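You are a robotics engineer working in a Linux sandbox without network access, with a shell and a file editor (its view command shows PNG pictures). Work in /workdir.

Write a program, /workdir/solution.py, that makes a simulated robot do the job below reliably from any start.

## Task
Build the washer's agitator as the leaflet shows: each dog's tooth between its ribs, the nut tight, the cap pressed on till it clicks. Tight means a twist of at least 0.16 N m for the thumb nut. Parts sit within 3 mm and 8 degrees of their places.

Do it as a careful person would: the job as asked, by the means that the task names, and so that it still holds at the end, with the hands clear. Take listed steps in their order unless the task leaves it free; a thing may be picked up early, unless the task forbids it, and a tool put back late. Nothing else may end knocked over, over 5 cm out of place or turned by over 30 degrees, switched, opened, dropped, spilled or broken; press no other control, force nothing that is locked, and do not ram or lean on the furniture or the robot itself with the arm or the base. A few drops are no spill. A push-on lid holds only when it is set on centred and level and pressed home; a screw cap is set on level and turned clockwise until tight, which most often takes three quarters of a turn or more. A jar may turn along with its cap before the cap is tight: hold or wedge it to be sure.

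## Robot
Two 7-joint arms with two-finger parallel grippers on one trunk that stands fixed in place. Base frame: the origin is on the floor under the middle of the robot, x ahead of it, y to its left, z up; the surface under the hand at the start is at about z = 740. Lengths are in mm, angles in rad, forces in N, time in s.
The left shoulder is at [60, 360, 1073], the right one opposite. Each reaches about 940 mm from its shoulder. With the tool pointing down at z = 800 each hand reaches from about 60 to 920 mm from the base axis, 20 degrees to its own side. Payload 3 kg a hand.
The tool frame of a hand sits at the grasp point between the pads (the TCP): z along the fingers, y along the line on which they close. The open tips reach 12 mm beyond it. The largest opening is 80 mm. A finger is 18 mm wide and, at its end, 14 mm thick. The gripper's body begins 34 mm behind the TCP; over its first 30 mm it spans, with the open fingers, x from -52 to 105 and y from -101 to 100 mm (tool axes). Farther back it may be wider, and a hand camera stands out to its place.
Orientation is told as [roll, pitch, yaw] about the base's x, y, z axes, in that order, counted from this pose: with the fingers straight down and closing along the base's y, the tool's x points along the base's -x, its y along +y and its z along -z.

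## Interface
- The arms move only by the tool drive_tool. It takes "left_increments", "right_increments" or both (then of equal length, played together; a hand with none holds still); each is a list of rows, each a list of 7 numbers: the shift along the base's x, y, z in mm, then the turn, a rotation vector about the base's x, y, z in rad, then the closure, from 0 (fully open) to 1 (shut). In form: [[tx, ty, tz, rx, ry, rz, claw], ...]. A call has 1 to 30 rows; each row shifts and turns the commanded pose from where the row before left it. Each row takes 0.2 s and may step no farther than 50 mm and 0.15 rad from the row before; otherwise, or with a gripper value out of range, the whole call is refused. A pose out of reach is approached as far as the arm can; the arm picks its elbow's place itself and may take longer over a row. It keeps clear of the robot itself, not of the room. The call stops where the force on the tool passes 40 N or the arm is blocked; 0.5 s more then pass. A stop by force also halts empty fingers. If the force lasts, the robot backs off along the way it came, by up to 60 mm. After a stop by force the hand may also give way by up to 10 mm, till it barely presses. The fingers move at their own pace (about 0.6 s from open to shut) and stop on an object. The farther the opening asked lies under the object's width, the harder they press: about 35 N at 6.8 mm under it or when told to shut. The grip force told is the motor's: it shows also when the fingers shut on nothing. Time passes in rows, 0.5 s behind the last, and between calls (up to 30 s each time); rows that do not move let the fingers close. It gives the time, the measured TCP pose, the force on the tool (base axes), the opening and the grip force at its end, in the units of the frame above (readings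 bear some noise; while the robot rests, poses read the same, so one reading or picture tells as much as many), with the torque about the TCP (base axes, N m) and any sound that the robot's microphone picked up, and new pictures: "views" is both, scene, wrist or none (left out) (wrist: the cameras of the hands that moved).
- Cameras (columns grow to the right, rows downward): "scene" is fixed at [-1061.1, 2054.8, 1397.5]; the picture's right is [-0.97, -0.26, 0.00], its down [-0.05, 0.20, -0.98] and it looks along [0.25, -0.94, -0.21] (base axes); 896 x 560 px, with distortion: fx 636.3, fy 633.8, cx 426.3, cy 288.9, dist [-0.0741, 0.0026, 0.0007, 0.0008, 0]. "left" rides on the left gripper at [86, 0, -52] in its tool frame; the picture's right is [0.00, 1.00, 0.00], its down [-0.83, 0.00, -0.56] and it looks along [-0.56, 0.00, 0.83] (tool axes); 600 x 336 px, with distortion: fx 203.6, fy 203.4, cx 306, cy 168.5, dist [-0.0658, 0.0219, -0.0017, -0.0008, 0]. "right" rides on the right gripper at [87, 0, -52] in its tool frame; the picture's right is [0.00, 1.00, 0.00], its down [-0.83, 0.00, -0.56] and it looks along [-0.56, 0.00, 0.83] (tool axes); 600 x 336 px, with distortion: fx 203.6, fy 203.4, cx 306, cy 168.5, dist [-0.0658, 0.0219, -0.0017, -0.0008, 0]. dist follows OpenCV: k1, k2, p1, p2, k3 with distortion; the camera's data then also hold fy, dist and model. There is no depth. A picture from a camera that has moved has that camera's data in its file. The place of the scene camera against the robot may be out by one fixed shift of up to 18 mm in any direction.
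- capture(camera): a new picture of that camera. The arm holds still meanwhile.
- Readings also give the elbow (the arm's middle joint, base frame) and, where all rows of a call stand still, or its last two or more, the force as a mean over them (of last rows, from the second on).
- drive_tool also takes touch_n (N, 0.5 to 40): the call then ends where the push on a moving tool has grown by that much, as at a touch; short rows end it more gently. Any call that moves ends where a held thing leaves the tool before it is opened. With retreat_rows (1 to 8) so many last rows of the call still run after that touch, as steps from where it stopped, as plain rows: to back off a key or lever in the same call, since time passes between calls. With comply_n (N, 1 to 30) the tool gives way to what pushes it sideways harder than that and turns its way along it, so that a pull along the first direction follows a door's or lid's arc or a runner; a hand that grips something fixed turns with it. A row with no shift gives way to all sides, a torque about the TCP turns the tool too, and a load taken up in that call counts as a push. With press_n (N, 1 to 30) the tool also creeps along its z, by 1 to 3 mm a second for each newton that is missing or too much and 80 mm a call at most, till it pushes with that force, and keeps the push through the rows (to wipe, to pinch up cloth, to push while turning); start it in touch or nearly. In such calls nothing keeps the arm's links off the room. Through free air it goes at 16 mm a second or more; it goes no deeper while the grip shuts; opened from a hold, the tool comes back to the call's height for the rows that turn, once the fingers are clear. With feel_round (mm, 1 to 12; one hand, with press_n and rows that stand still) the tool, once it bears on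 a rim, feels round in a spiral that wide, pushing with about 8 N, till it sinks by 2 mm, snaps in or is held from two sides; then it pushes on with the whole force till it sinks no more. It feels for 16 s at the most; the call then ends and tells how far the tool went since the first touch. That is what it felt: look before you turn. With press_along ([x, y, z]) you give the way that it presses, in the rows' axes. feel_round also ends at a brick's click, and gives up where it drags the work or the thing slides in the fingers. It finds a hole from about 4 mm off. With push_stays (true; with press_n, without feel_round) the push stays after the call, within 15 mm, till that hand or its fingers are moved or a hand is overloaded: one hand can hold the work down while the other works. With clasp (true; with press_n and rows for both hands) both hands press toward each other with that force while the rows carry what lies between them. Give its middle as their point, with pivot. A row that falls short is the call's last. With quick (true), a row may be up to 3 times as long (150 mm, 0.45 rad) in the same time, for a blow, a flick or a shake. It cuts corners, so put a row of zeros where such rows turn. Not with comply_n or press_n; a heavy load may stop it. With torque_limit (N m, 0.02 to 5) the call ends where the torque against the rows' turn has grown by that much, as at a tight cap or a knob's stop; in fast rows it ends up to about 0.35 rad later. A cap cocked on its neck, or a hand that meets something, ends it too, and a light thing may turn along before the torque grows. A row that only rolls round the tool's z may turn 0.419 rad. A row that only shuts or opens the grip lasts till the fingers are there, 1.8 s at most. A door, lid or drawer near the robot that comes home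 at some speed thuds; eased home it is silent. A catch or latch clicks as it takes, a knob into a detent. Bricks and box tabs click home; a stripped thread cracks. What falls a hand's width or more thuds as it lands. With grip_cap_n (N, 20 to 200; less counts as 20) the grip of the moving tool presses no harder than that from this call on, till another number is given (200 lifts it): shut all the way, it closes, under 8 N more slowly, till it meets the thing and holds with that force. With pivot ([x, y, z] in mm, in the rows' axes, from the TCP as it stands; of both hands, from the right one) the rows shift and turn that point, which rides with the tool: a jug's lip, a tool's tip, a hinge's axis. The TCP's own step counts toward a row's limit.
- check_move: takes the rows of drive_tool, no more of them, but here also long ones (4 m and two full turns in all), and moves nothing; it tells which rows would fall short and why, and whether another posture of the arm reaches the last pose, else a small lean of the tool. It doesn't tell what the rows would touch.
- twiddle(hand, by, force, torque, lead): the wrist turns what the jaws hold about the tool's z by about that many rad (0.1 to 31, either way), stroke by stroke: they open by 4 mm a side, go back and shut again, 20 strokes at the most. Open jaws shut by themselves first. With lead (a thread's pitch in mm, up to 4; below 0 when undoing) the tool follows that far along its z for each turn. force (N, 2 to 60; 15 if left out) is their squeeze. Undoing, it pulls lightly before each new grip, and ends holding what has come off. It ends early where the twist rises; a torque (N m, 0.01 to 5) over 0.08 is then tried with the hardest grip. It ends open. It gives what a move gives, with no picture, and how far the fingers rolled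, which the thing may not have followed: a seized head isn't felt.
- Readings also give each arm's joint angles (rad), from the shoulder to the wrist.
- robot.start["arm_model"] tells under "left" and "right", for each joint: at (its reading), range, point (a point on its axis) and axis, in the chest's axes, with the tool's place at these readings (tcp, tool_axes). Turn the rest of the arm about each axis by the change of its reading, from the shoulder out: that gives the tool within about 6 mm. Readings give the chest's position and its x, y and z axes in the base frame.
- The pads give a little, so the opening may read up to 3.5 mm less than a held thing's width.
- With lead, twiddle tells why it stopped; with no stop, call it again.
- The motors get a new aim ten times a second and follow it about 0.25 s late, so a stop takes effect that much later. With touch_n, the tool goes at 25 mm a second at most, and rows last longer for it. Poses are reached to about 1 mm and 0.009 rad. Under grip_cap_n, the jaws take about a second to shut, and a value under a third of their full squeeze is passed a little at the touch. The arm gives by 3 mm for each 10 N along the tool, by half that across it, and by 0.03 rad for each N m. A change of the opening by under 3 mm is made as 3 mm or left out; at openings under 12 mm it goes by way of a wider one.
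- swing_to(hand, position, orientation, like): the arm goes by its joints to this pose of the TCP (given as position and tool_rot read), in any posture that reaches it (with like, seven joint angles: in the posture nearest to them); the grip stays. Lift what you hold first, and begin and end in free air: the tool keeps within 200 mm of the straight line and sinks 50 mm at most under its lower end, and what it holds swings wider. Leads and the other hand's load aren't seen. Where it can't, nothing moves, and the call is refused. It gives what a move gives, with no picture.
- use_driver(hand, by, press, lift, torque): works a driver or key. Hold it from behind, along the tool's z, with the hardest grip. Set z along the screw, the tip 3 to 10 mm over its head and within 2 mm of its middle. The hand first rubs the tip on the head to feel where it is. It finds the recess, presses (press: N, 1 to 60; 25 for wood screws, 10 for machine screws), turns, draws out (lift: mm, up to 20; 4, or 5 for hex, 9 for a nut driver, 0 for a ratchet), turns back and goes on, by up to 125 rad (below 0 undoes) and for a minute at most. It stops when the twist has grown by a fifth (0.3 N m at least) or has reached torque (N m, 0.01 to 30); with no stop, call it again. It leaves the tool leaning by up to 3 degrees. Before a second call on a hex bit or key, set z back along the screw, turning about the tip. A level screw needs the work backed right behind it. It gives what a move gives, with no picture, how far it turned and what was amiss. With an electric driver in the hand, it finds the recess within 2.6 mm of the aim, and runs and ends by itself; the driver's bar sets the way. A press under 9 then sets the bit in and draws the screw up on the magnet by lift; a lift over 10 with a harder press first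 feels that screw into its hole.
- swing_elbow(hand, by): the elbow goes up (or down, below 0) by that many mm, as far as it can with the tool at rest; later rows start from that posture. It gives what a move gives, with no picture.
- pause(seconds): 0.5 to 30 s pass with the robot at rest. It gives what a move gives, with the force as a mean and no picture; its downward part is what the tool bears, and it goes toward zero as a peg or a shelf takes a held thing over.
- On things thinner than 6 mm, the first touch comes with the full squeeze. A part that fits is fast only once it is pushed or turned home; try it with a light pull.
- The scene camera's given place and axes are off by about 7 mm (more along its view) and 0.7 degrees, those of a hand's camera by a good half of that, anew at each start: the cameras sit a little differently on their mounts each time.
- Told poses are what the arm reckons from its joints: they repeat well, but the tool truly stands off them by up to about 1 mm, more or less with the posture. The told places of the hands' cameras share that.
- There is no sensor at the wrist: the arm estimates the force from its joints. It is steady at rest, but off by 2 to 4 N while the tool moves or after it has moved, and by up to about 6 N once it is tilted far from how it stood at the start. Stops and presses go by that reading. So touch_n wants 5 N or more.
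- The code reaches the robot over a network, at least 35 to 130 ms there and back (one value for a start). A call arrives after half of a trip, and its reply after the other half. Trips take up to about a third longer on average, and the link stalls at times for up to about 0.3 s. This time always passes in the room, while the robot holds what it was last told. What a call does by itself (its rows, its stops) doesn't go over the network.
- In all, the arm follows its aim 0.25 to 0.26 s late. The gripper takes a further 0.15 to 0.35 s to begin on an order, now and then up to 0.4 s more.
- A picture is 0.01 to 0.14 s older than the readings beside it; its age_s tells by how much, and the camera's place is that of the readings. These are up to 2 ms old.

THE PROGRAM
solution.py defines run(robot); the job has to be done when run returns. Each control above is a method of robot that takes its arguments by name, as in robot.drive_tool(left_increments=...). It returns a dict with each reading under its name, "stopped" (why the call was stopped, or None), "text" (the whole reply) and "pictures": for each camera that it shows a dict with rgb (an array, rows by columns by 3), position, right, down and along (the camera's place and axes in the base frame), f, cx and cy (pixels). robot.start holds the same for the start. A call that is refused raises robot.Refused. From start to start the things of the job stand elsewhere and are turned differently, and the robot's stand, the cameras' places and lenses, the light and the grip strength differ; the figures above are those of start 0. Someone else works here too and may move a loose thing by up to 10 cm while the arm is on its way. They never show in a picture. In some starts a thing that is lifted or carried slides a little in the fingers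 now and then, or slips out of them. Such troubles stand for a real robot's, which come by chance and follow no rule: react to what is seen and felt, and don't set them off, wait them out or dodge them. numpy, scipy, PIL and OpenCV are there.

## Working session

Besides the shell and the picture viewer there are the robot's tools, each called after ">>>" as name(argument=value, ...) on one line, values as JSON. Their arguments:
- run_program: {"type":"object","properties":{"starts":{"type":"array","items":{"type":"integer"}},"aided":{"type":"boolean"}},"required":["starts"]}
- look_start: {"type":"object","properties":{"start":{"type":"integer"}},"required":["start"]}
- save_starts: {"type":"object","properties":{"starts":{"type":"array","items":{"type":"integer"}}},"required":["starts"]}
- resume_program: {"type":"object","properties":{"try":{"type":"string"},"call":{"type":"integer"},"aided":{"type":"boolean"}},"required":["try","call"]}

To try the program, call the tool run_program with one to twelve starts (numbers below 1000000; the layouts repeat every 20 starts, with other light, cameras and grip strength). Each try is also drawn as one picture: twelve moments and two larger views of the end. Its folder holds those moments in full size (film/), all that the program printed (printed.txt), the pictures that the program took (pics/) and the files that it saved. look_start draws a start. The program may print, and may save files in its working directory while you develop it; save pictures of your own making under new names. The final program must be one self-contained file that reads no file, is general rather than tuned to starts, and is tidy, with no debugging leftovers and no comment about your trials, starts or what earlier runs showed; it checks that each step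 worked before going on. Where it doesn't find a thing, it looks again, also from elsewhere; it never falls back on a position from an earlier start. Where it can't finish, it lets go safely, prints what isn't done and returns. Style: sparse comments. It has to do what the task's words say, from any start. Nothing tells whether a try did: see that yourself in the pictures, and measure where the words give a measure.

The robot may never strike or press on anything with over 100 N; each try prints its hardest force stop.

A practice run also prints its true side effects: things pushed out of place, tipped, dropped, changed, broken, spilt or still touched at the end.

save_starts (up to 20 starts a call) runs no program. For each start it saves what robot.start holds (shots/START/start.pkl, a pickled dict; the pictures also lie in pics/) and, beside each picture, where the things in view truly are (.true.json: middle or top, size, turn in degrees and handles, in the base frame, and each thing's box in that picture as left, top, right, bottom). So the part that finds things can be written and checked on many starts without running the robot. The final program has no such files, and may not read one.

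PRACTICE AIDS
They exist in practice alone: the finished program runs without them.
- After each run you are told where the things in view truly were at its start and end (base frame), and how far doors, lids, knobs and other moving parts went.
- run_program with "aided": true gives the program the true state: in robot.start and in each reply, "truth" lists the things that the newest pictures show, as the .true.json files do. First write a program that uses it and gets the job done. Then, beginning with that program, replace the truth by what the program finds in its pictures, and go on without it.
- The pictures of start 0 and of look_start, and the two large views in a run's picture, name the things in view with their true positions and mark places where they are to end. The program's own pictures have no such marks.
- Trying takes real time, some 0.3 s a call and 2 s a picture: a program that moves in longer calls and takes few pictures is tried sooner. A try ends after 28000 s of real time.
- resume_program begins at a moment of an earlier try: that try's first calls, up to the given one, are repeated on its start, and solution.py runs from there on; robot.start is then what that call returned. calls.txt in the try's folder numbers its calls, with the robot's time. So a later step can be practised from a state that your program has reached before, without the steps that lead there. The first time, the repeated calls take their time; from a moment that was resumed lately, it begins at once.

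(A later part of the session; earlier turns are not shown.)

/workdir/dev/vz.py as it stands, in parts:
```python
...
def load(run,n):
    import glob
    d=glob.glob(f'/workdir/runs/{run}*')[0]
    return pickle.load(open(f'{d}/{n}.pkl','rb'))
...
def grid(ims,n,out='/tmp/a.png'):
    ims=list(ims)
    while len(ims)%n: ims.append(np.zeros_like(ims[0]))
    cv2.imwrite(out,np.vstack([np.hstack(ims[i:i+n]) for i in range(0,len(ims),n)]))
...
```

View /tmp/a.png

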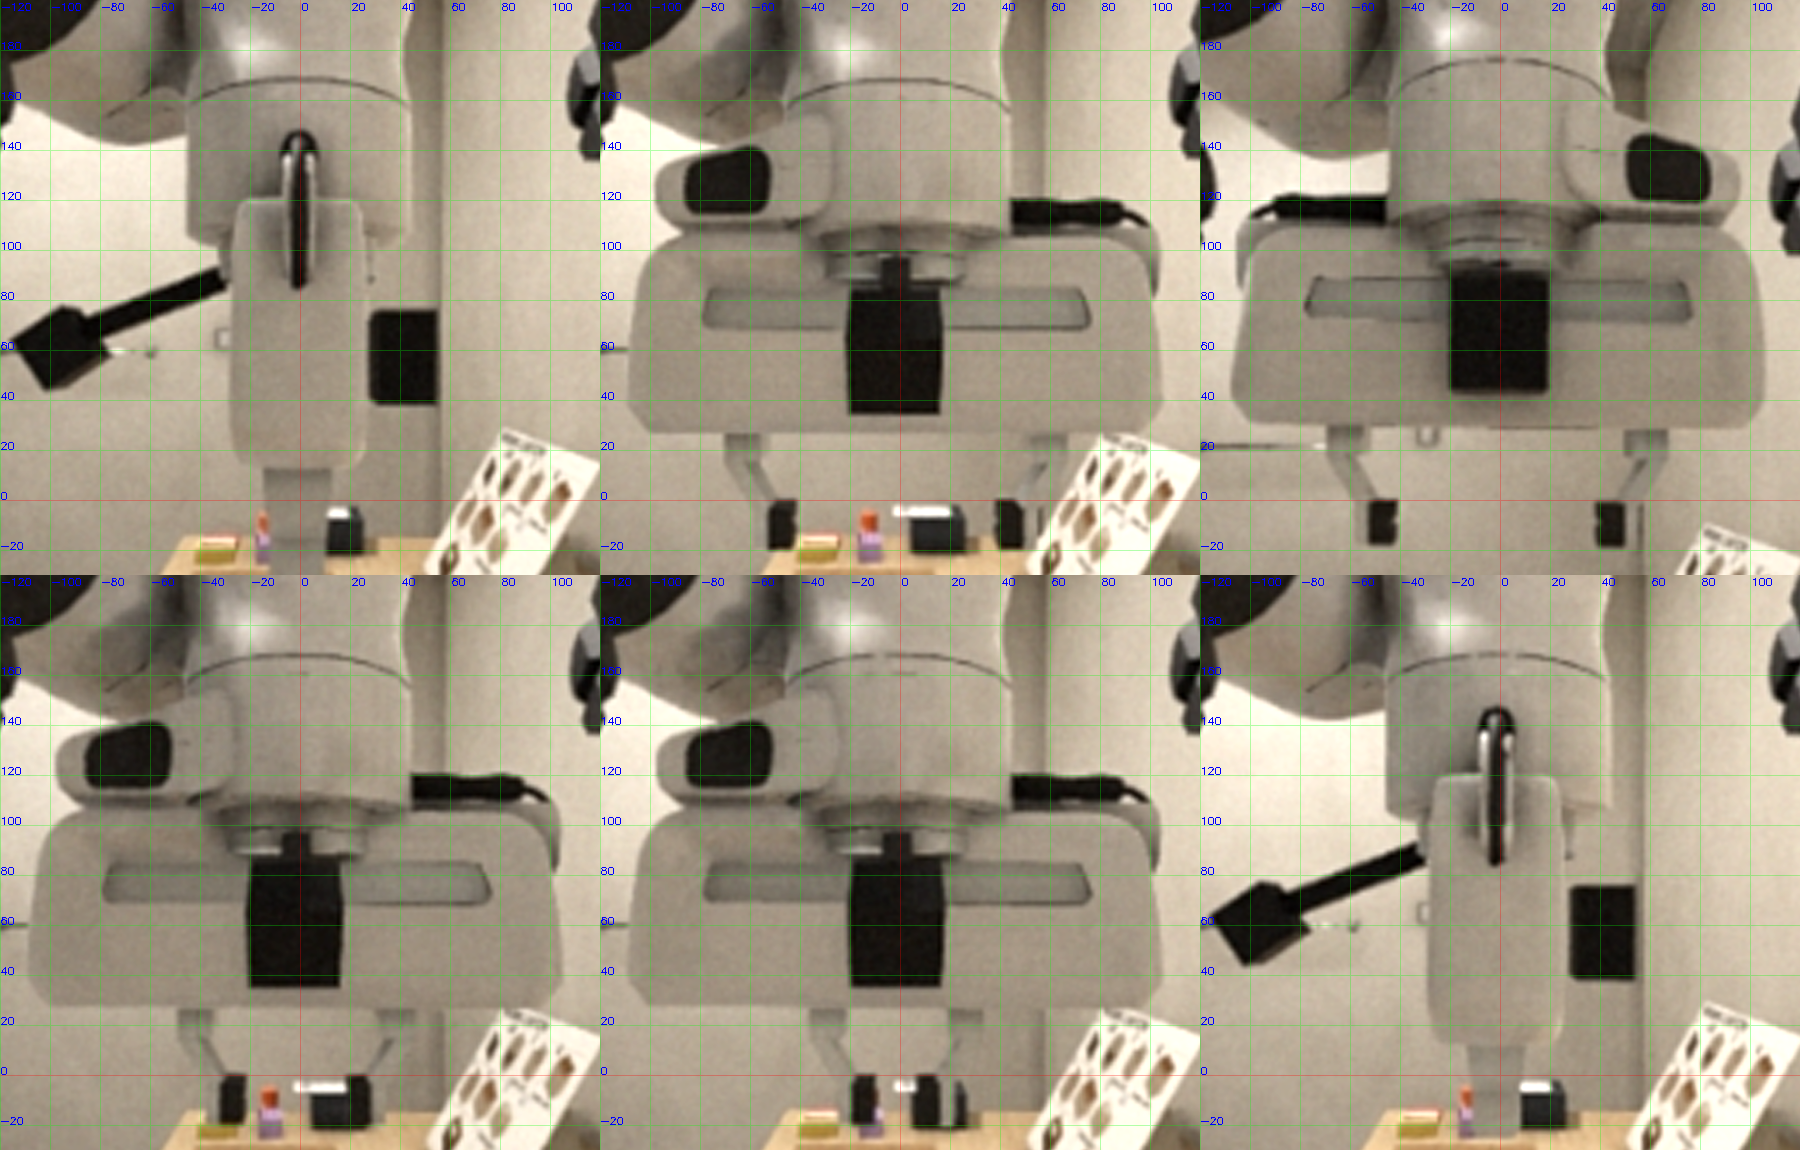

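```bash
cd /workdir/dev; cat > fit.py <<'E'
import math, numpy as np, cv2
from scipy.spatial.transform import Rotation as Rot
from scipy.optimize import least_squares
from vz import load, grid
def rv(v): return cv2.Rodrigues(np.array(v,float))[0]
def rz(a): return rv([0,0,a])
class View:
    def __init__(s,pic):
        s.pic=pic; s.rgb=pic['rgb']
        s.img=cv2.GaussianBlur(np.sqrt(pic['rgb'].astype(np.float32)+6)*10,(0,0),0.6)
        M=np.array([pic['right'],pic['down'],pic['along']],float); u,_,v=np.linalg.svd(M); s.M0=u@v
        s.c0=np.array(pic['position'],float); s.set(np.zeros(6))
    def set(s,e):
        s.c=s.c0+s.M0.T@e[:3]; s.M=rv(e[3:]).T@s.M0; return s
    def proj(s,X):
        p=s.pic; c=(np.asarray(X,float)-s.c)@s.M.T
        z=np.maximum(c[...,2],1e-3); x,y=c[...,0]/z,c[...,1]/z
        k1,k2,p1,p2,k3=p['dist']; r2=x*x+y*y; k=1+k1*r2+k2*r2*r2+k3*r2**3
        return np.stack([p['f']*(x*k+2*p1*x*y+p2*(r2+2*x*x))+p['cx'],p['fy']*(y*k+p1*(r2+2*y*y)+2*p2*x*y)+p['cy']],-1)
    def ray(s,uv):
        p=s.pic; K=np.array([[p['f'],0,p['cx']],[0,p['fy'],p['cy']],[0,0,1]])
        xy=cv2.undistortPointsIter(np.array(uv,float).reshape(-1,1,2),K,np.array(p['dist'],float),None,None,(3,30,1e-6))[:,0]
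        return np.c_[xy,np.ones(len(xy))]@s.M
    def onz(s,uv,z):
        d=s.ray(uv); return s.c+d*((z-s.c[2])/d[:,2:])
    def search(s,P,T,reach):
        a=s.proj(P); t=s.proj(P+T*0.05)-a; t/=np.linalg.norm(t,axis=1,keepdims=True)+1e-12
        n=np.c_[-t[:,1],t[:,0]]; o=np.arange(-reach-1,reach+1.01,0.5)
        prof=0
        for k in (-1,0,1):
            q=(a[:,None]+n[:,None]*o[None,:,None]+k*t[:,None]).astype(np.float32)
            prof=prof+cv2.remap(s.img,q[...,0],q[...,1],cv2.INTER_CUBIC,borderMode=cv2.BORDER_REPLICATE)/3
        g=np.linalg.norm(prof[:,2:]-prof[:,:-2],axis=2); o=o[1:-1]
        peak=(g[:,1:-1]>=g[:,:-2])&(g[:,1:-1]>=g[:,2:])
        sc=np.where(peak,g[:,1:-1]*np.exp(-0.5*(o[1:-1]/reach)**2*1.5),0); j=sc.argmax(1)+1; i=np.arange(len(j))
        l,m,r=g[i,j-1],g[i,j],g[i,j+1]
        off=o[j]+0.25*(l-r)/np.minimum(l-2*m+r,-1e-6)
        h,w=s.img.shape[:2]
        ok=(sc.max(1)>0)&(a[:,0]>2)&(a[:,0]<w-3)&(a[:,1]>2)&(a[:,1]<h-3)
        return a+n*np.where(ok,off,0)[:,None],n,np.where(ok,np.clip((m-2.5)/6,0,1),0)
def circle(r,z,n=48,c=(0,0)):
    a=np.arange(n)*2*np.pi/n
    return np.c_[c[0]+r*np.cos(a),c[1]+r*np.sin(a),np.full(n,z)],np.c_[-np.sin(a),np.cos(a),np.zeros(n)]
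def seg(a,b,n=6):
    a,b=np.array(a,float),np.array(b,float); t=(np.arange(n)+1)/(n+1)
    return a+t[:,None]*(b-a),np.tile((b-a)/np.linalg.norm(b-a),(n,1))
def limbs(r,z0,z1,eye,n=6,c=(0,0)):
    d=eye[:2]-c; a=math.atan2(d[1],d[0]); b=math.acos(min(0.999,r/np.linalg.norm(d)))
    return join([seg([c[0]+r*math.cos(a+s*b),c[1]+r*math.sin(a+s*b),z0],[c[0]+r*math.cos(a+s*b),c[1]+r*math.sin(a+s*b),z1],n) for s in (-1,1)])
def join(l): return np.vstack([a for a,b in l]),np.vstack([b for a,b in l])
def hidden(P,eye,solids):
    h=np.zeros(len(P),bool); d=eye-P
    for x,y,r,z0,z1 in solids:
        dz=np.where(abs(d[:,2])<1e-6,1e-6,d[:,2]); ta,tb=(z0+.15-P[:,2])/dz,(z1-.15-P[:,2])/dz
        lo,hi=np.clip(np.minimum(ta,tb),0,1),np.clip(np.maximum(ta,tb),0,1)
        q=P[:,:2]-(x,y); t=np.clip(-(q*d[:,:2]).sum(1)/(d[:,:2]**2).sum(1),lo,hi)
        h|=(hi>lo)&(np.linalg.norm(q+t[:,None]*d[:,:2],axis=1)<r-.15)
    return h
def solve(views,model,x0,free,reaches=(8,5,3,2,2,1.5),prior=None,verbose=True):
    """model(view_index,view,x)-> P,T,visible ; x dict"""
    x=dict(x0)
    for reach in reaches:
        ass=[]
        for i,v in enumerate(views):
            P,T,vis=model(i,v,x); q,n,w=v.search(P,T,reach); ass.append((q,n,w*vis))
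        def res(y):
            xx=dict(x,**dict(zip(free,y))); out=[]
            for i,v in enumerate(views):
                P,T,vis=model(i,v,xx); q,n,w=ass[i]; out.append(((v.proj(P)-q)*n).sum(1)*w)
            if prior: out.append(prior(xx))
            return np.concatenate(out)
        r=least_squares(res,[x[k] for k in free],loss='cauchy',f_scale=max(0.3,reach/5),x_scale='jac',max_nfev=15)
        x.update(zip(free,r.x))
    if verbose:
        f=r.fun[r.fun!=0]; print('med',np.median(abs(f)).round(3),len(f),{k:round(float(x[k]),4 if abs(x[k])<0.1 else 2) for k in free})
    return x
def overlay(v,P,vis=None,size=600,half=None,gain=1.2,flip=True):
    uv=v.proj(P); uv=uv if vis is None else uv[vis>0]
    c=(uv.max(0)+uv.min(0))/2; half=half or (uv.max(0)-uv.min(0)).max()/2+6; s=size/2/half
    im=cv2.warpAffine(v.rgb[...,::-1],np.array([[s,0,size/2-s*c[0]],[0,s,size/2-s*c[1]]]),(size,size),flags=cv2.INTER_CUBIC)
    im=np.clip(im*gain,0,255).astype(np.uint8)
    for a in (uv-c)*s+size/2: cv2.circle(im,(int(a[0]*16),int(a[1]*16)),20,(0,255,0),-1,cv2.LINE_AA,4)
    return cv2.rotate(im,cv2.ROTATE_180) if flip else im
E
cat > m1.py <<'E'
from fit import *
import pickle
E=['e%d'%i for i in range(6)]
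vs=[View(load('004','cam%d'%i)) for i in range(6)]
def model(i,v,x):
    v.set(np.array([x[k] for k in E]))
    R=rz(x['yaw']); o=np.array([x['x']+x.get('dx%d'%i,0),x['y']+x.get('dy%d'%i,0),x['z']+x.get('dz%d'%i,0)]); eye=R.T@(v.c-o)
    l=[circle(x['R'],x['hd'],90),circle(x['rh'],18,40)]
    sol=[(0,0,x['rh'],0,18),(0,0,x['R'],0,x['hd'])]
    if x['fine']:
        s=x['sq']/2
        for k in range(4):
            Q=rz(k*np.pi/2); pc=Q@[x['pr']*math.cos(x['pa']),x['pr']*math.sin(x['pa']),0]
            l.append(seg(Q@[s,-s,18],Q@[s,s,18],8))
            if x['fine']>1: l.append(limbs(x['rp'],x['hd']+2,x['hp']-1,eye,4,pc[:2])); 
            sol.append((pc[0],pc[1],x['rp'],0,x['hp']))
    P,T=join(l)
    return P@R.T+o,T@R.T,~hidden(P,eye,sol)
x=dict(x=589,y=357,z=744,yaw=math.radians(-98),R=41,hd=6,rh=14,sq=15.5,pr=29,pa=math.pi/4,rp=2.75,hp=18,fine=0,**{k:0 for k in E})
x=solve(vs,model,x,E[:3],reaches=(20,14,8,5))
x=solve(vs,model,x,E+['x','y','rh','hd'],prior=lambda x:np.array([x[k] for k in E[3:]])*300)
x['fine']=1
x=solve(vs,model,x,E+['x','y','rh','hd','sq','yaw','R'],prior=lambda x:np.array([x[k] for k in E[3:]])*300)
pickle.dump(x,open('x_cam.pkl','wb'))
x['fine']=2
grid([overlay(v,*model(i,v,x)[::2]) for i,v in enumerate(vs)],3)
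E
time python3 m1.py
```

```text
med 0.792 706 {'e0': -4.65, 'e1': -1.33, 'e2': 0.83}
med 0.155 709 {'e0': -3.62, 'e1': -0.33, 'e2': 0.66, 'e3': 0.0067, 'e4': -0.0046, 'e5': -0.0002, 'x': 589.04, 'y': 357.7, 'rh': 15.03, 'hd': 6.08}
med 0.174 893 {'e0': -3.67, 'e1': -0.18, 'e2': 0.44, 'e3': 0.0075, 'e4': -0.0038, 'e5': -0.0013, 'x': 589.05, 'y': 357.72, 'rh': 15.08, 'hd': 6.06, 'sq': 16.46, 'yaw': -1.72, 'R': 41.13}
real	0m2.179s
user	0m3.174s
sys	0m0.117s
```

View /tmp/a.png

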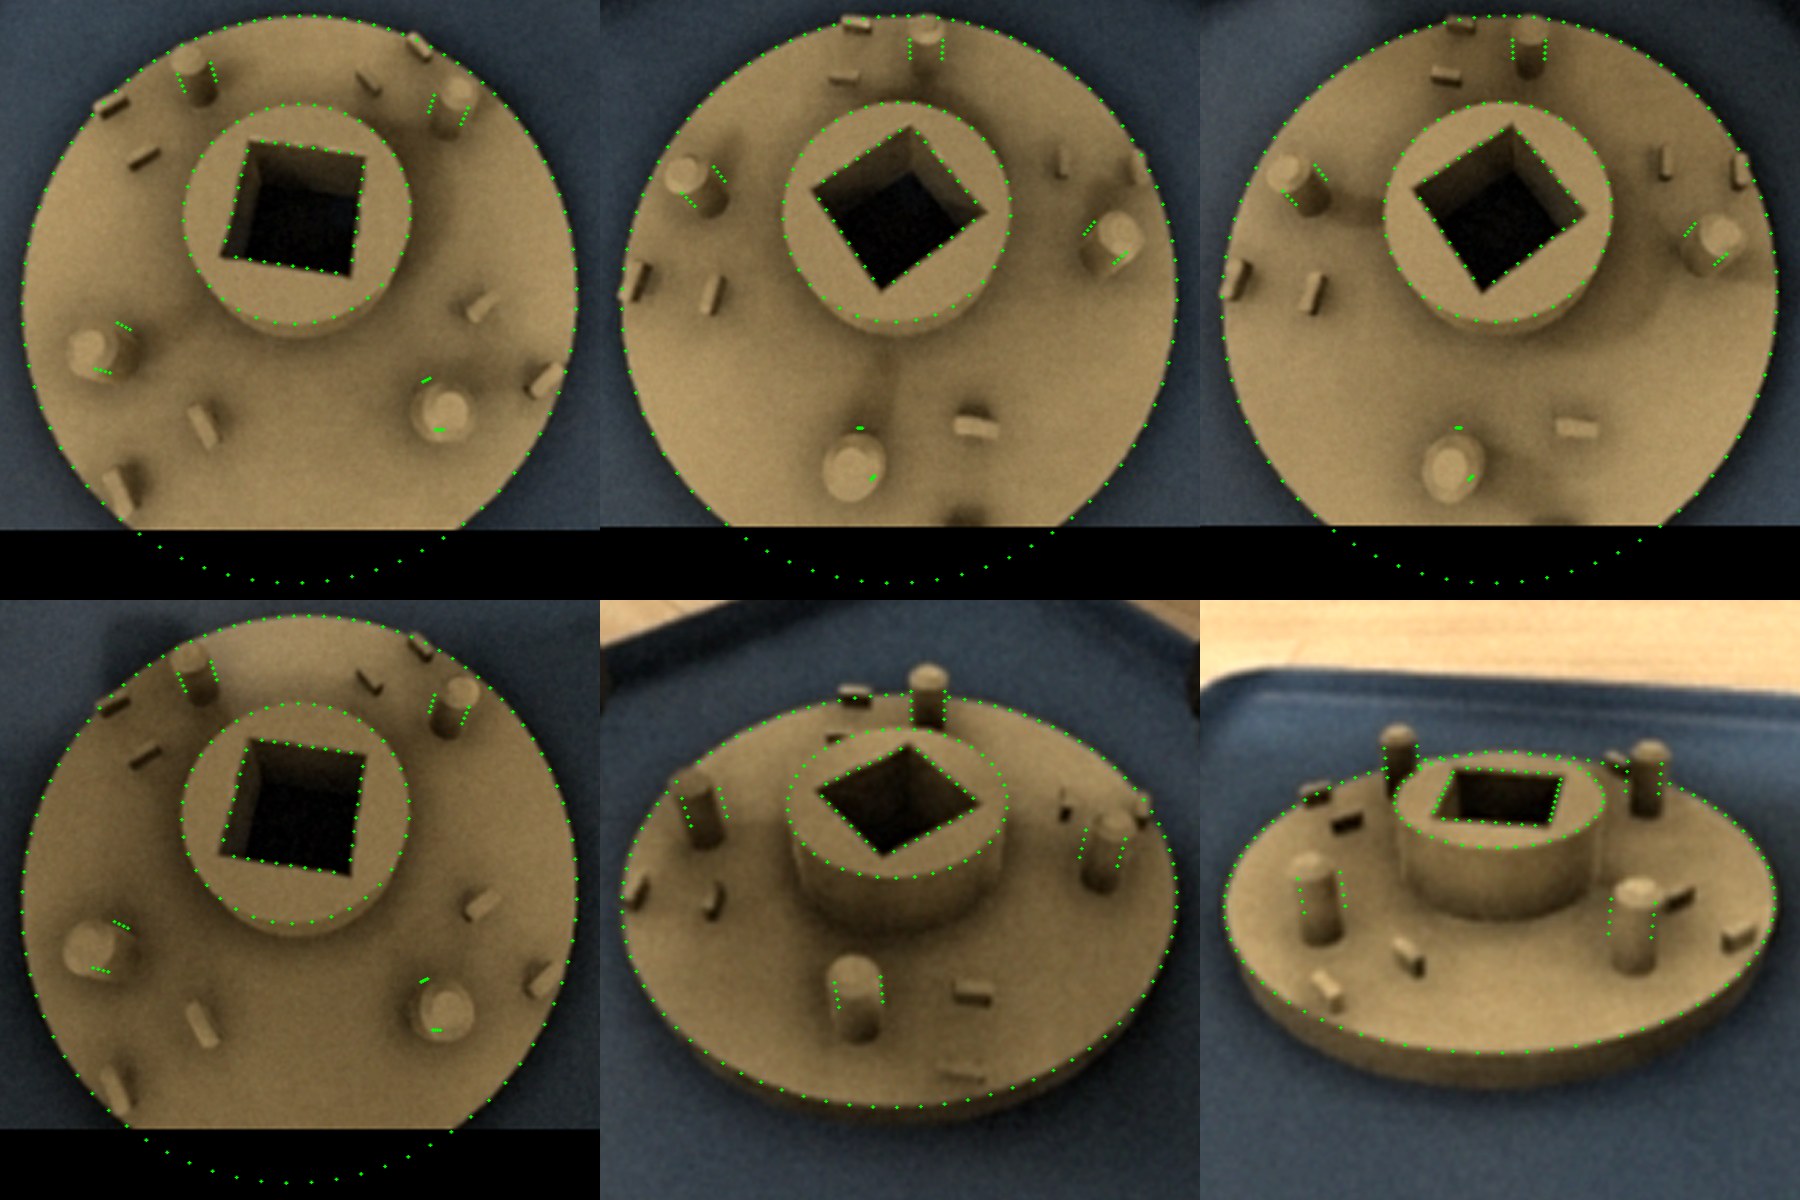

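```bash
cd /workdir/dev; cat > m2.py <<'E'
from fit import *
import pickle
E=['e%d'%i for i in range(6)]
x=pickle.load(open('x_cam.pkl','rb'))
e=np.array([x[k] for k in E])
vs=[View(load('004','cam%d'%i)).set(e) for i in range(6)]
def model(i,v,x):
    R=rz(x['yaw']); o=np.array([x['x']+x.get('dx%d'%i,0),x['y']+x.get('dy%d'%i,0),x['z']+x.get('dz%d'%i,0)]); eye=R.T@(v.c-o)
    l=[circle(x['R'],x['hd'],90),circle(x['rh'],18,40)]
    sol=[(0,0,x['rh'],0,18),(0,0,x['R'],0,x['hd'])]
    s=x['sq']/2
    for k in range(4):
        Q=rz(k*np.pi/2); pc=Q@[x['pr']*math.cos(x['pa']),x['pr']*math.sin(x['pa']),0]
        l.append(seg(Q@[s,-s,18],Q@[s,s,18],8))
        if x['fine']>1: l.append(limbs(x['rp'],x['hd']+2,x['hp']-2,eye,4,pc[:2])); l.append(circle(x['rt'],x['hp'],10,pc[:2]))
        sol.append((pc[0],pc[1],x['rp'],0,x['hp']-1.5))
    P,T=join(l)
    return P@R.T+o,T@R.T,~hidden(P,eye,sol)
D=[a+str(i) for a in ('dx','dy','dz') for i in range(6)]
x.update({k:0 for k in D}); x.update(pr=30,rt=2,R=41,hd=6,rh=15)
x=solve(vs,model,x,D+['yaw','sq'],reaches=(2,2))
x['fine']=2
x=solve(vs,model,x,['pr','pa','rp','rt','hp'],reaches=(3,2,1.5,1.5))
ims=[]
for i in (0,1,2,3):
    v=vs[i]; o=np.array([x['x']+x.get('dx%d'%i,0),x['y']+x.get('dy%d'%i,0),x['z']+x.get('dz%d'%i,0)])
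    for k in range(4):
        Q=rz(x['yaw']+np.pi/4+k*np.pi/2)
        a=np.arange(20,44,0.08); b=np.arange(22,-6,-0.08)
        X=o+np.stack([a[None,:]+0*b[:,None],b[:,None]+0*a[None,:],np.full((len(b),len(a)),9.)],-1)@Q.T
        uv=v.proj(X).astype(np.float32); im=cv2.remap(v.rgb[...,::-1],uv[...,0],uv[...,1],cv2.INTER_CUBIC); im=np.clip(im*1.4,0,255).astype(np.uint8)
        for t in range(20,44,5): cv2.line(im,(int((t-20)/.08),0),(int((t-20)/.08),400),(255,0,0),1)
        for t in range(-5,22,5): cv2.line(im,(0,int((22-t)/.08)),(400,int((22-t)/.08)),(255,0,0) if t else (0,0,255),1)
        ims.append(im)
grid(ims[:12],6)
# dog
vd=[View(load('004','dog%d'%i)).set(e) for i in range(3)]
def dog(i,v,x):
    R=rz(x['yaw']); o=np.array([x['x']+x.get('dx%d'%i,0),x['y']+x.get('dy%d'%i,0),744]); eye=R.T@(v.c-o)
    P,T=circle(x['rb'],x['h'],28); k=np.cos(np.arange(28)*2*np.pi/28)<0.4
    l=[(P[k],T[k]),circle(x['ri'],x['h']-1,14),seg([5,x['w0'],x['h']],[17,x['w1'],x['h']],10),seg([5,-x['v0'],x['h']],[17,-x['v1'],x['h']],10),seg([x['L'],-1.2,x['h']],[x['L'],1.2,x['h']],3)]
    P,T=join(l)
    return P@R.T+o,T@R.T,np.ones(len(P))
y=dict(x=487.5,y=357.5,yaw=math.radians(-16),rb=6.5,ri=3.1,h=18,w0=5,w1=2,v0=5,v1=2,L=18.5,dx1=0,dy1=0,dx2=0,dy2=0)
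y=solve(vd,dog,y,['x','y','yaw'])
y=solve(vd,dog,y,['x','y','rb','ri','w0','w1','v0','v1','L','dx1','dy1','dx2','dy2'],reaches=(3,2,2,1.5))
grid([overlay(v,*dog(i,v,y)[::2],size=500) for i,v in enumerate(vd)],3,'/tmp/b.png')
E
time python3 m2.py
```

```text
med 0.109 894 {'dx0': -0.18, 'dx1': 0.0304, 'dx2': -0.0286, 'dx3': 0.0053, 'dx4': -0.22, 'dx5': -0.47, 'dy0': -0.0333, 'dy1': 0.0583, 'dy2': -0.13, 'dy3': -0.068, 'dy4': -0.0638, 'dy5': -0.14, 'dz0': 0.36, 'dz1': 0.23, 'dz2': 0.23, 'dz3': 0.41, 'dz4': 0.35, 'dz5': 0.19, 'yaw': -1.72, 'sq': 16.39}
med 0.128 1251 {'pr': 29.94, 'pa': 0.79, 'rp': 3.01, 'rt': 1.82, 'hp': 18.06}
med 0.446 146 {'x': 487.8, 'y': 357.52, 'yaw': -0.34}
med 0.188 160 {'x': 488.06, 'y': 357.47, 'rb': 6.67, 'ri': 3.19, 'w0': 5.33, 'w1': 3.6, 'v0': 4.8, 'v1': 2.0, 'L': 18.53, 'dx1': -0.45, 'dy1': -0.0418, 'dx2': -0.39, 'dy2': 0.12}
real	0m1.742s
user	0m2.385s
sys	0m0.101s
```

View /tmp/a.png

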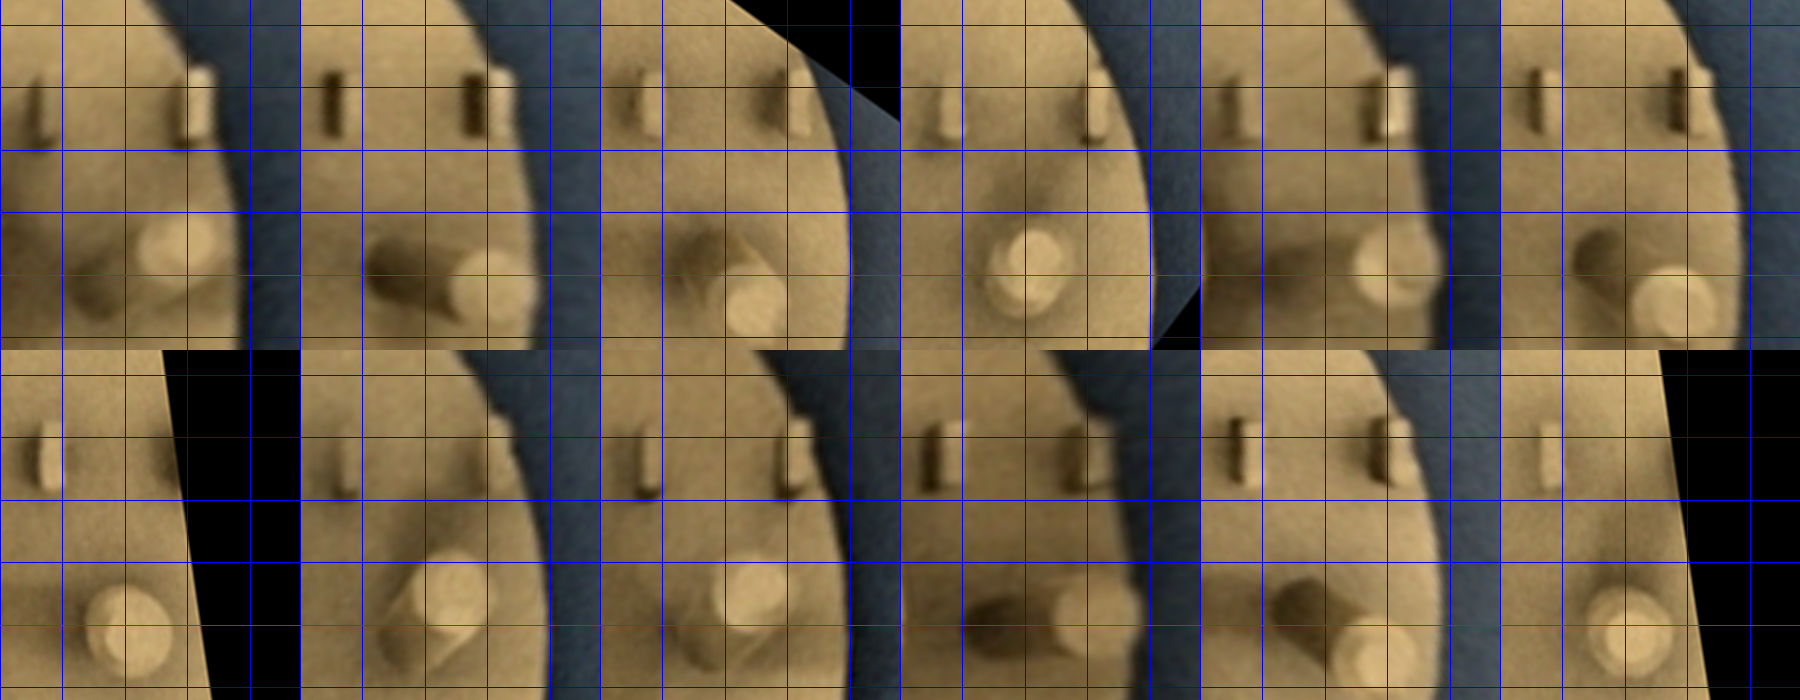

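View /tmp/b.png

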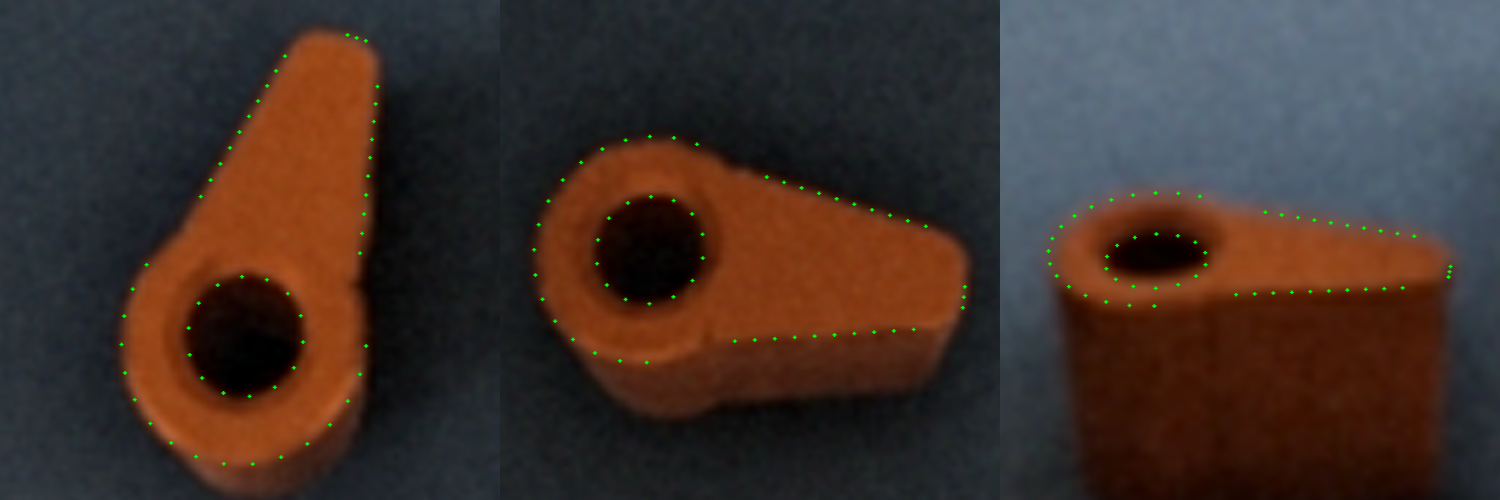

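```bash
cd /workdir/dev; cat > m3.py <<'E'
from fit import *
import pickle, vz
E=['e%d'%i for i in range(6)]
x=pickle.load(open('x_cam.pkl','rb'))
e=np.array([x[k] for k in E])
vs=[View(load('004','base%d'%i)).set(e) for i in range(5)]
def model(i,v,x):
    R=rz(x['yaw']); o=np.array([x['x']+x.get('dx%d'%i,0),x['y']+x.get('dy%d'%i,0),740+x.get('dz%d'%i,0)]); eye=R.T@(v.c-o)
    l=[circle(x['R'],x['hs'],90),circle(x['rd'],x['hd'],60),limbs(x['rs'],115,180,eye,20),limbs(x['rt'],192,200,eye,4),circle(x['rtt'],x['ht'],12)]
    sol=[(0,0,47,0,80),(0,0,x['rs'],0,185),(0,0,3.5,0,202)]
    P,T=join(l)
    return P@R.T+o,T@R.T,~hidden(P,eye,sol)
x=dict(x=448,y=19,yaw=math.radians(100),R=100,hs=3,rd=45,hd=86,rs=7.5,rt=4,rtt=3.3,ht=203)
x=solve(vs,model,x,['x','y','hs','rd','hd','rs','rt','ht','R'])
def plane(v,o,u,w,ur,vr,res=0.2,tick=10):
    a=np.arange(ur[0],ur[1],res); b=np.arange(vr[1],vr[0],-res)
    X=np.array(o)+a[None,:,None]*np.array(u)+b[:,None,None]*np.array(w)
    uv=v.proj(X).astype(np.float32)
    im=cv2.remap(v.rgb[...,::-1],uv[...,0],uv[...,1],cv2.INTER_CUBIC); ov=im.copy()
    for t in range(int(np.ceil(ur[0]/tick))*tick,int(ur[1]),tick):
        x=int((t-ur[0])/res); cv2.line(ov,(x,0),(x,im.shape[0]),(0,0,255) if t==0 else (0,255,0),1); [cv2.putText(m,str(t),(x+1,10),0,0.35,(255,0,0)) for m in (im,ov)]
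    for t in range(int(np.ceil(vr[0]/tick))*tick,int(vr[1]),tick):
        y=int((vr[1]-t)/res); cv2.line(ov,(0,y),(im.shape[1],y),(0,0,255) if t==0 else (0,255,0),1); [cv2.putText(m,str(t),(0,y-1),0,0.35,(255,0,0)) for m in (im,ov)]
    return cv2.addWeighted(im,0.75,ov,0.25,0)
if __name__=='__main__':
  grid([overlay(v,*model(i,v,x)[::2],size=500) for i,v in enumerate(vs)],3,'/tmp/b.png')
  ims=[]
  for i in (1,2,3):
    v=vs[i]; d=np.array([x['x'],x['y'],0])-v.c; d[2]=0; d/=np.linalg.norm(d)
    ims.append(plane(v,[x['x'],x['y'],740],[d[1],-d[0],0],[0,0,1],(-55,55),(50,210),0.18))
  grid(ims,3)
E
time python3 m3.py
```

```text
/workdir/dev/fit.py:31: RuntimeWarning: overflow encountered in cast
  q=(a[:,None]+n[:,None]*o[None,:,None]+k*t[:,None]).astype(np.float32)
Traceback (most recent call last):
  File "/workdir/dev/m3.py", line 14, in <module>
    x=solve(vs,model,x,['x','y','hs','rd','hd','rs','rt','ht','R'])
  File "/workdir/dev/fit.py", line 72, in solve
    r=least_squares(res,[x[k] for k in free],loss='cauchy',f_scale=max(0.3,reach/5),x_scale='jac',max_nfev=15)
  File "/workdir/dev/fit.py", line 69, in res
    P,T,vis=model(i,v,xx); q,n,w=ass[i]; out.append(((v.proj(P)-q)*n).sum(1)*w)
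            ~~~~~^^^^^^^^
  File "/workdir/dev/m3.py", line 9, in model
    l=[circle(x['R'],x['hs'],90),circle(x['rd'],x['hd'],60),limbs(x['rs'],115,180,eye,20),limbs(x['rt'],192,200,eye,4),circle(x['rtt'],x['ht'],12)]
                                                                                          ~~~~~^^^^^^^^^^^^^^^^^^^^^^^
  File "/workdir/dev/fit.py", line 48, in limbs
    d=eye[:2]-c; a=math.atan2(d[1],d[0]); b=math.acos(min(0.999,r/np.linalg.norm(d)))
                                            ~~~~~~~~~^^^^^^^^^^^^^^^^^^^^^^^^^^^^^^^^
ValueError: math domain error

real	0m0.515s
user	0m0.964s
sys	0m0.024s
```

View /tmp/a.png

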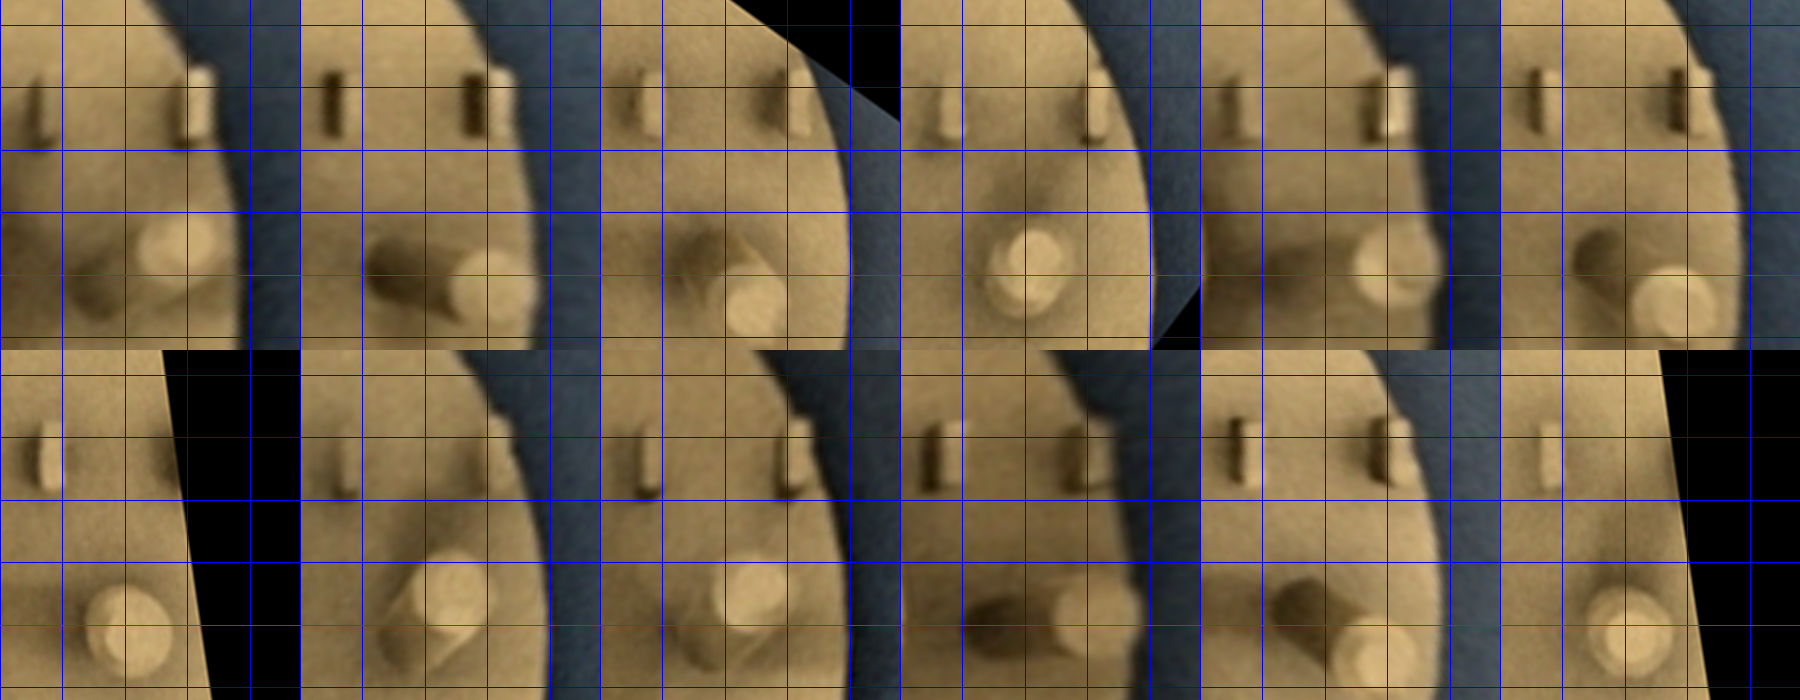

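View /tmp/b.png

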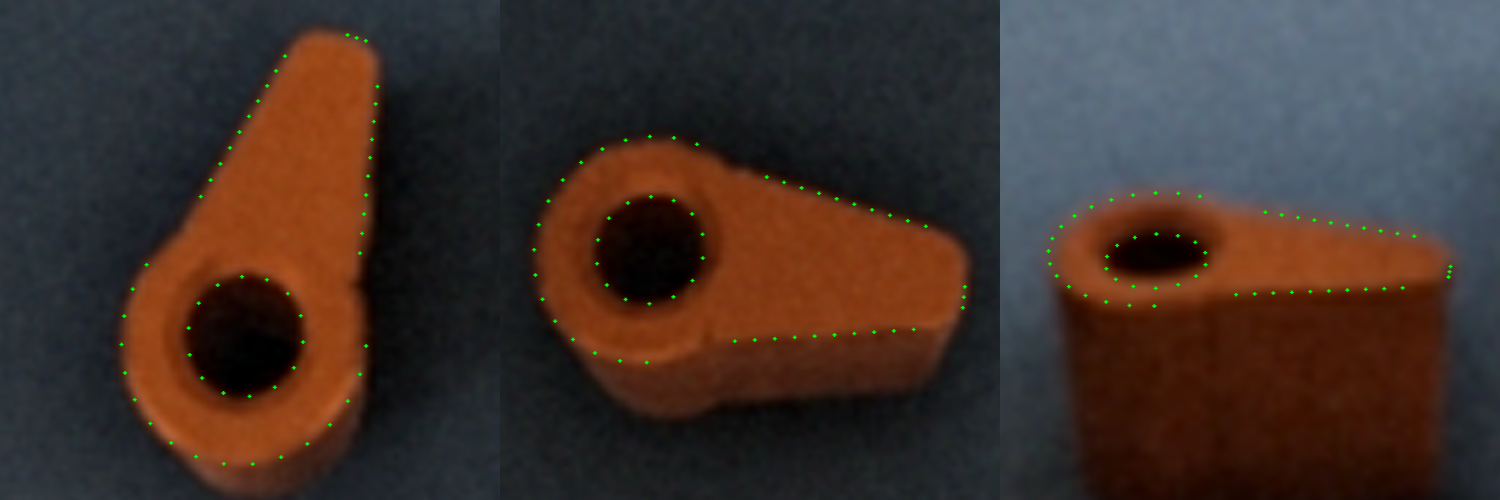

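```bash
cd /workdir/dev; sed -i "s/z=np.maximum(c\[...,2\],1e-3); x,y=c\[...,0\]\/z,c\[...,1\]\/z/z=np.maximum(c[...,2],1e-3); x,y=np.clip(c[...,0]\/z,-3,3),np.clip(c[...,1]\/z,-3,3)/; s/math.acos(min(0.999,r/math.acos(min(0.999,abs(r)/; s/x_scale='jac',//" fit.py
sed -i "s/^x=solve(vs,model,x,\['x','y','hs','rd','hd','rs','rt','ht','R'\])/x=solve(vs,model,x,['x','y','hs','rd','hd','rs'],reaches=(6,4,3,2));x=solve(vs,model,x,['x','y','hs','rd','hd','rs','rt','ht','R'],reaches=(2,2))/" m3.py; python3 m3.py
```

```text
med 0.184 576 {'x': 448.18, 'y': 20.03, 'hs': 2.81, 'rd': 43.53, 'hd': 78.07, 'rs': 7.31}
med 0.177 573 {'x': 448.18, 'y': 20.01, 'hs': 2.81, 'rd': 738.42, 'hd': -939.74, 'rs': 7.31, 'rt': 3.84, 'ht': 202.45, 'R': 99.99}
```

```bash
cd /workdir/dev; sed -i "s/x=solve(vs,model,x,\['x','y','hs','rd','hd','rs','rt','ht','R'\],reaches=(2,2))/x=solve(vs,model,x,['rt','ht'],reaches=(2,2))/; s/rd=45,hd=86/rd=43,hd=78/" m3.py; python3 m3.py
```

```text
med 0.183 576 {'x': 448.18, 'y': 20.02, 'hs': 2.81, 'rd': 43.0, 'hd': 78.0, 'rs': 7.31}
med 0.175 574 {'rt': 3.85, 'ht': 202.46}
```

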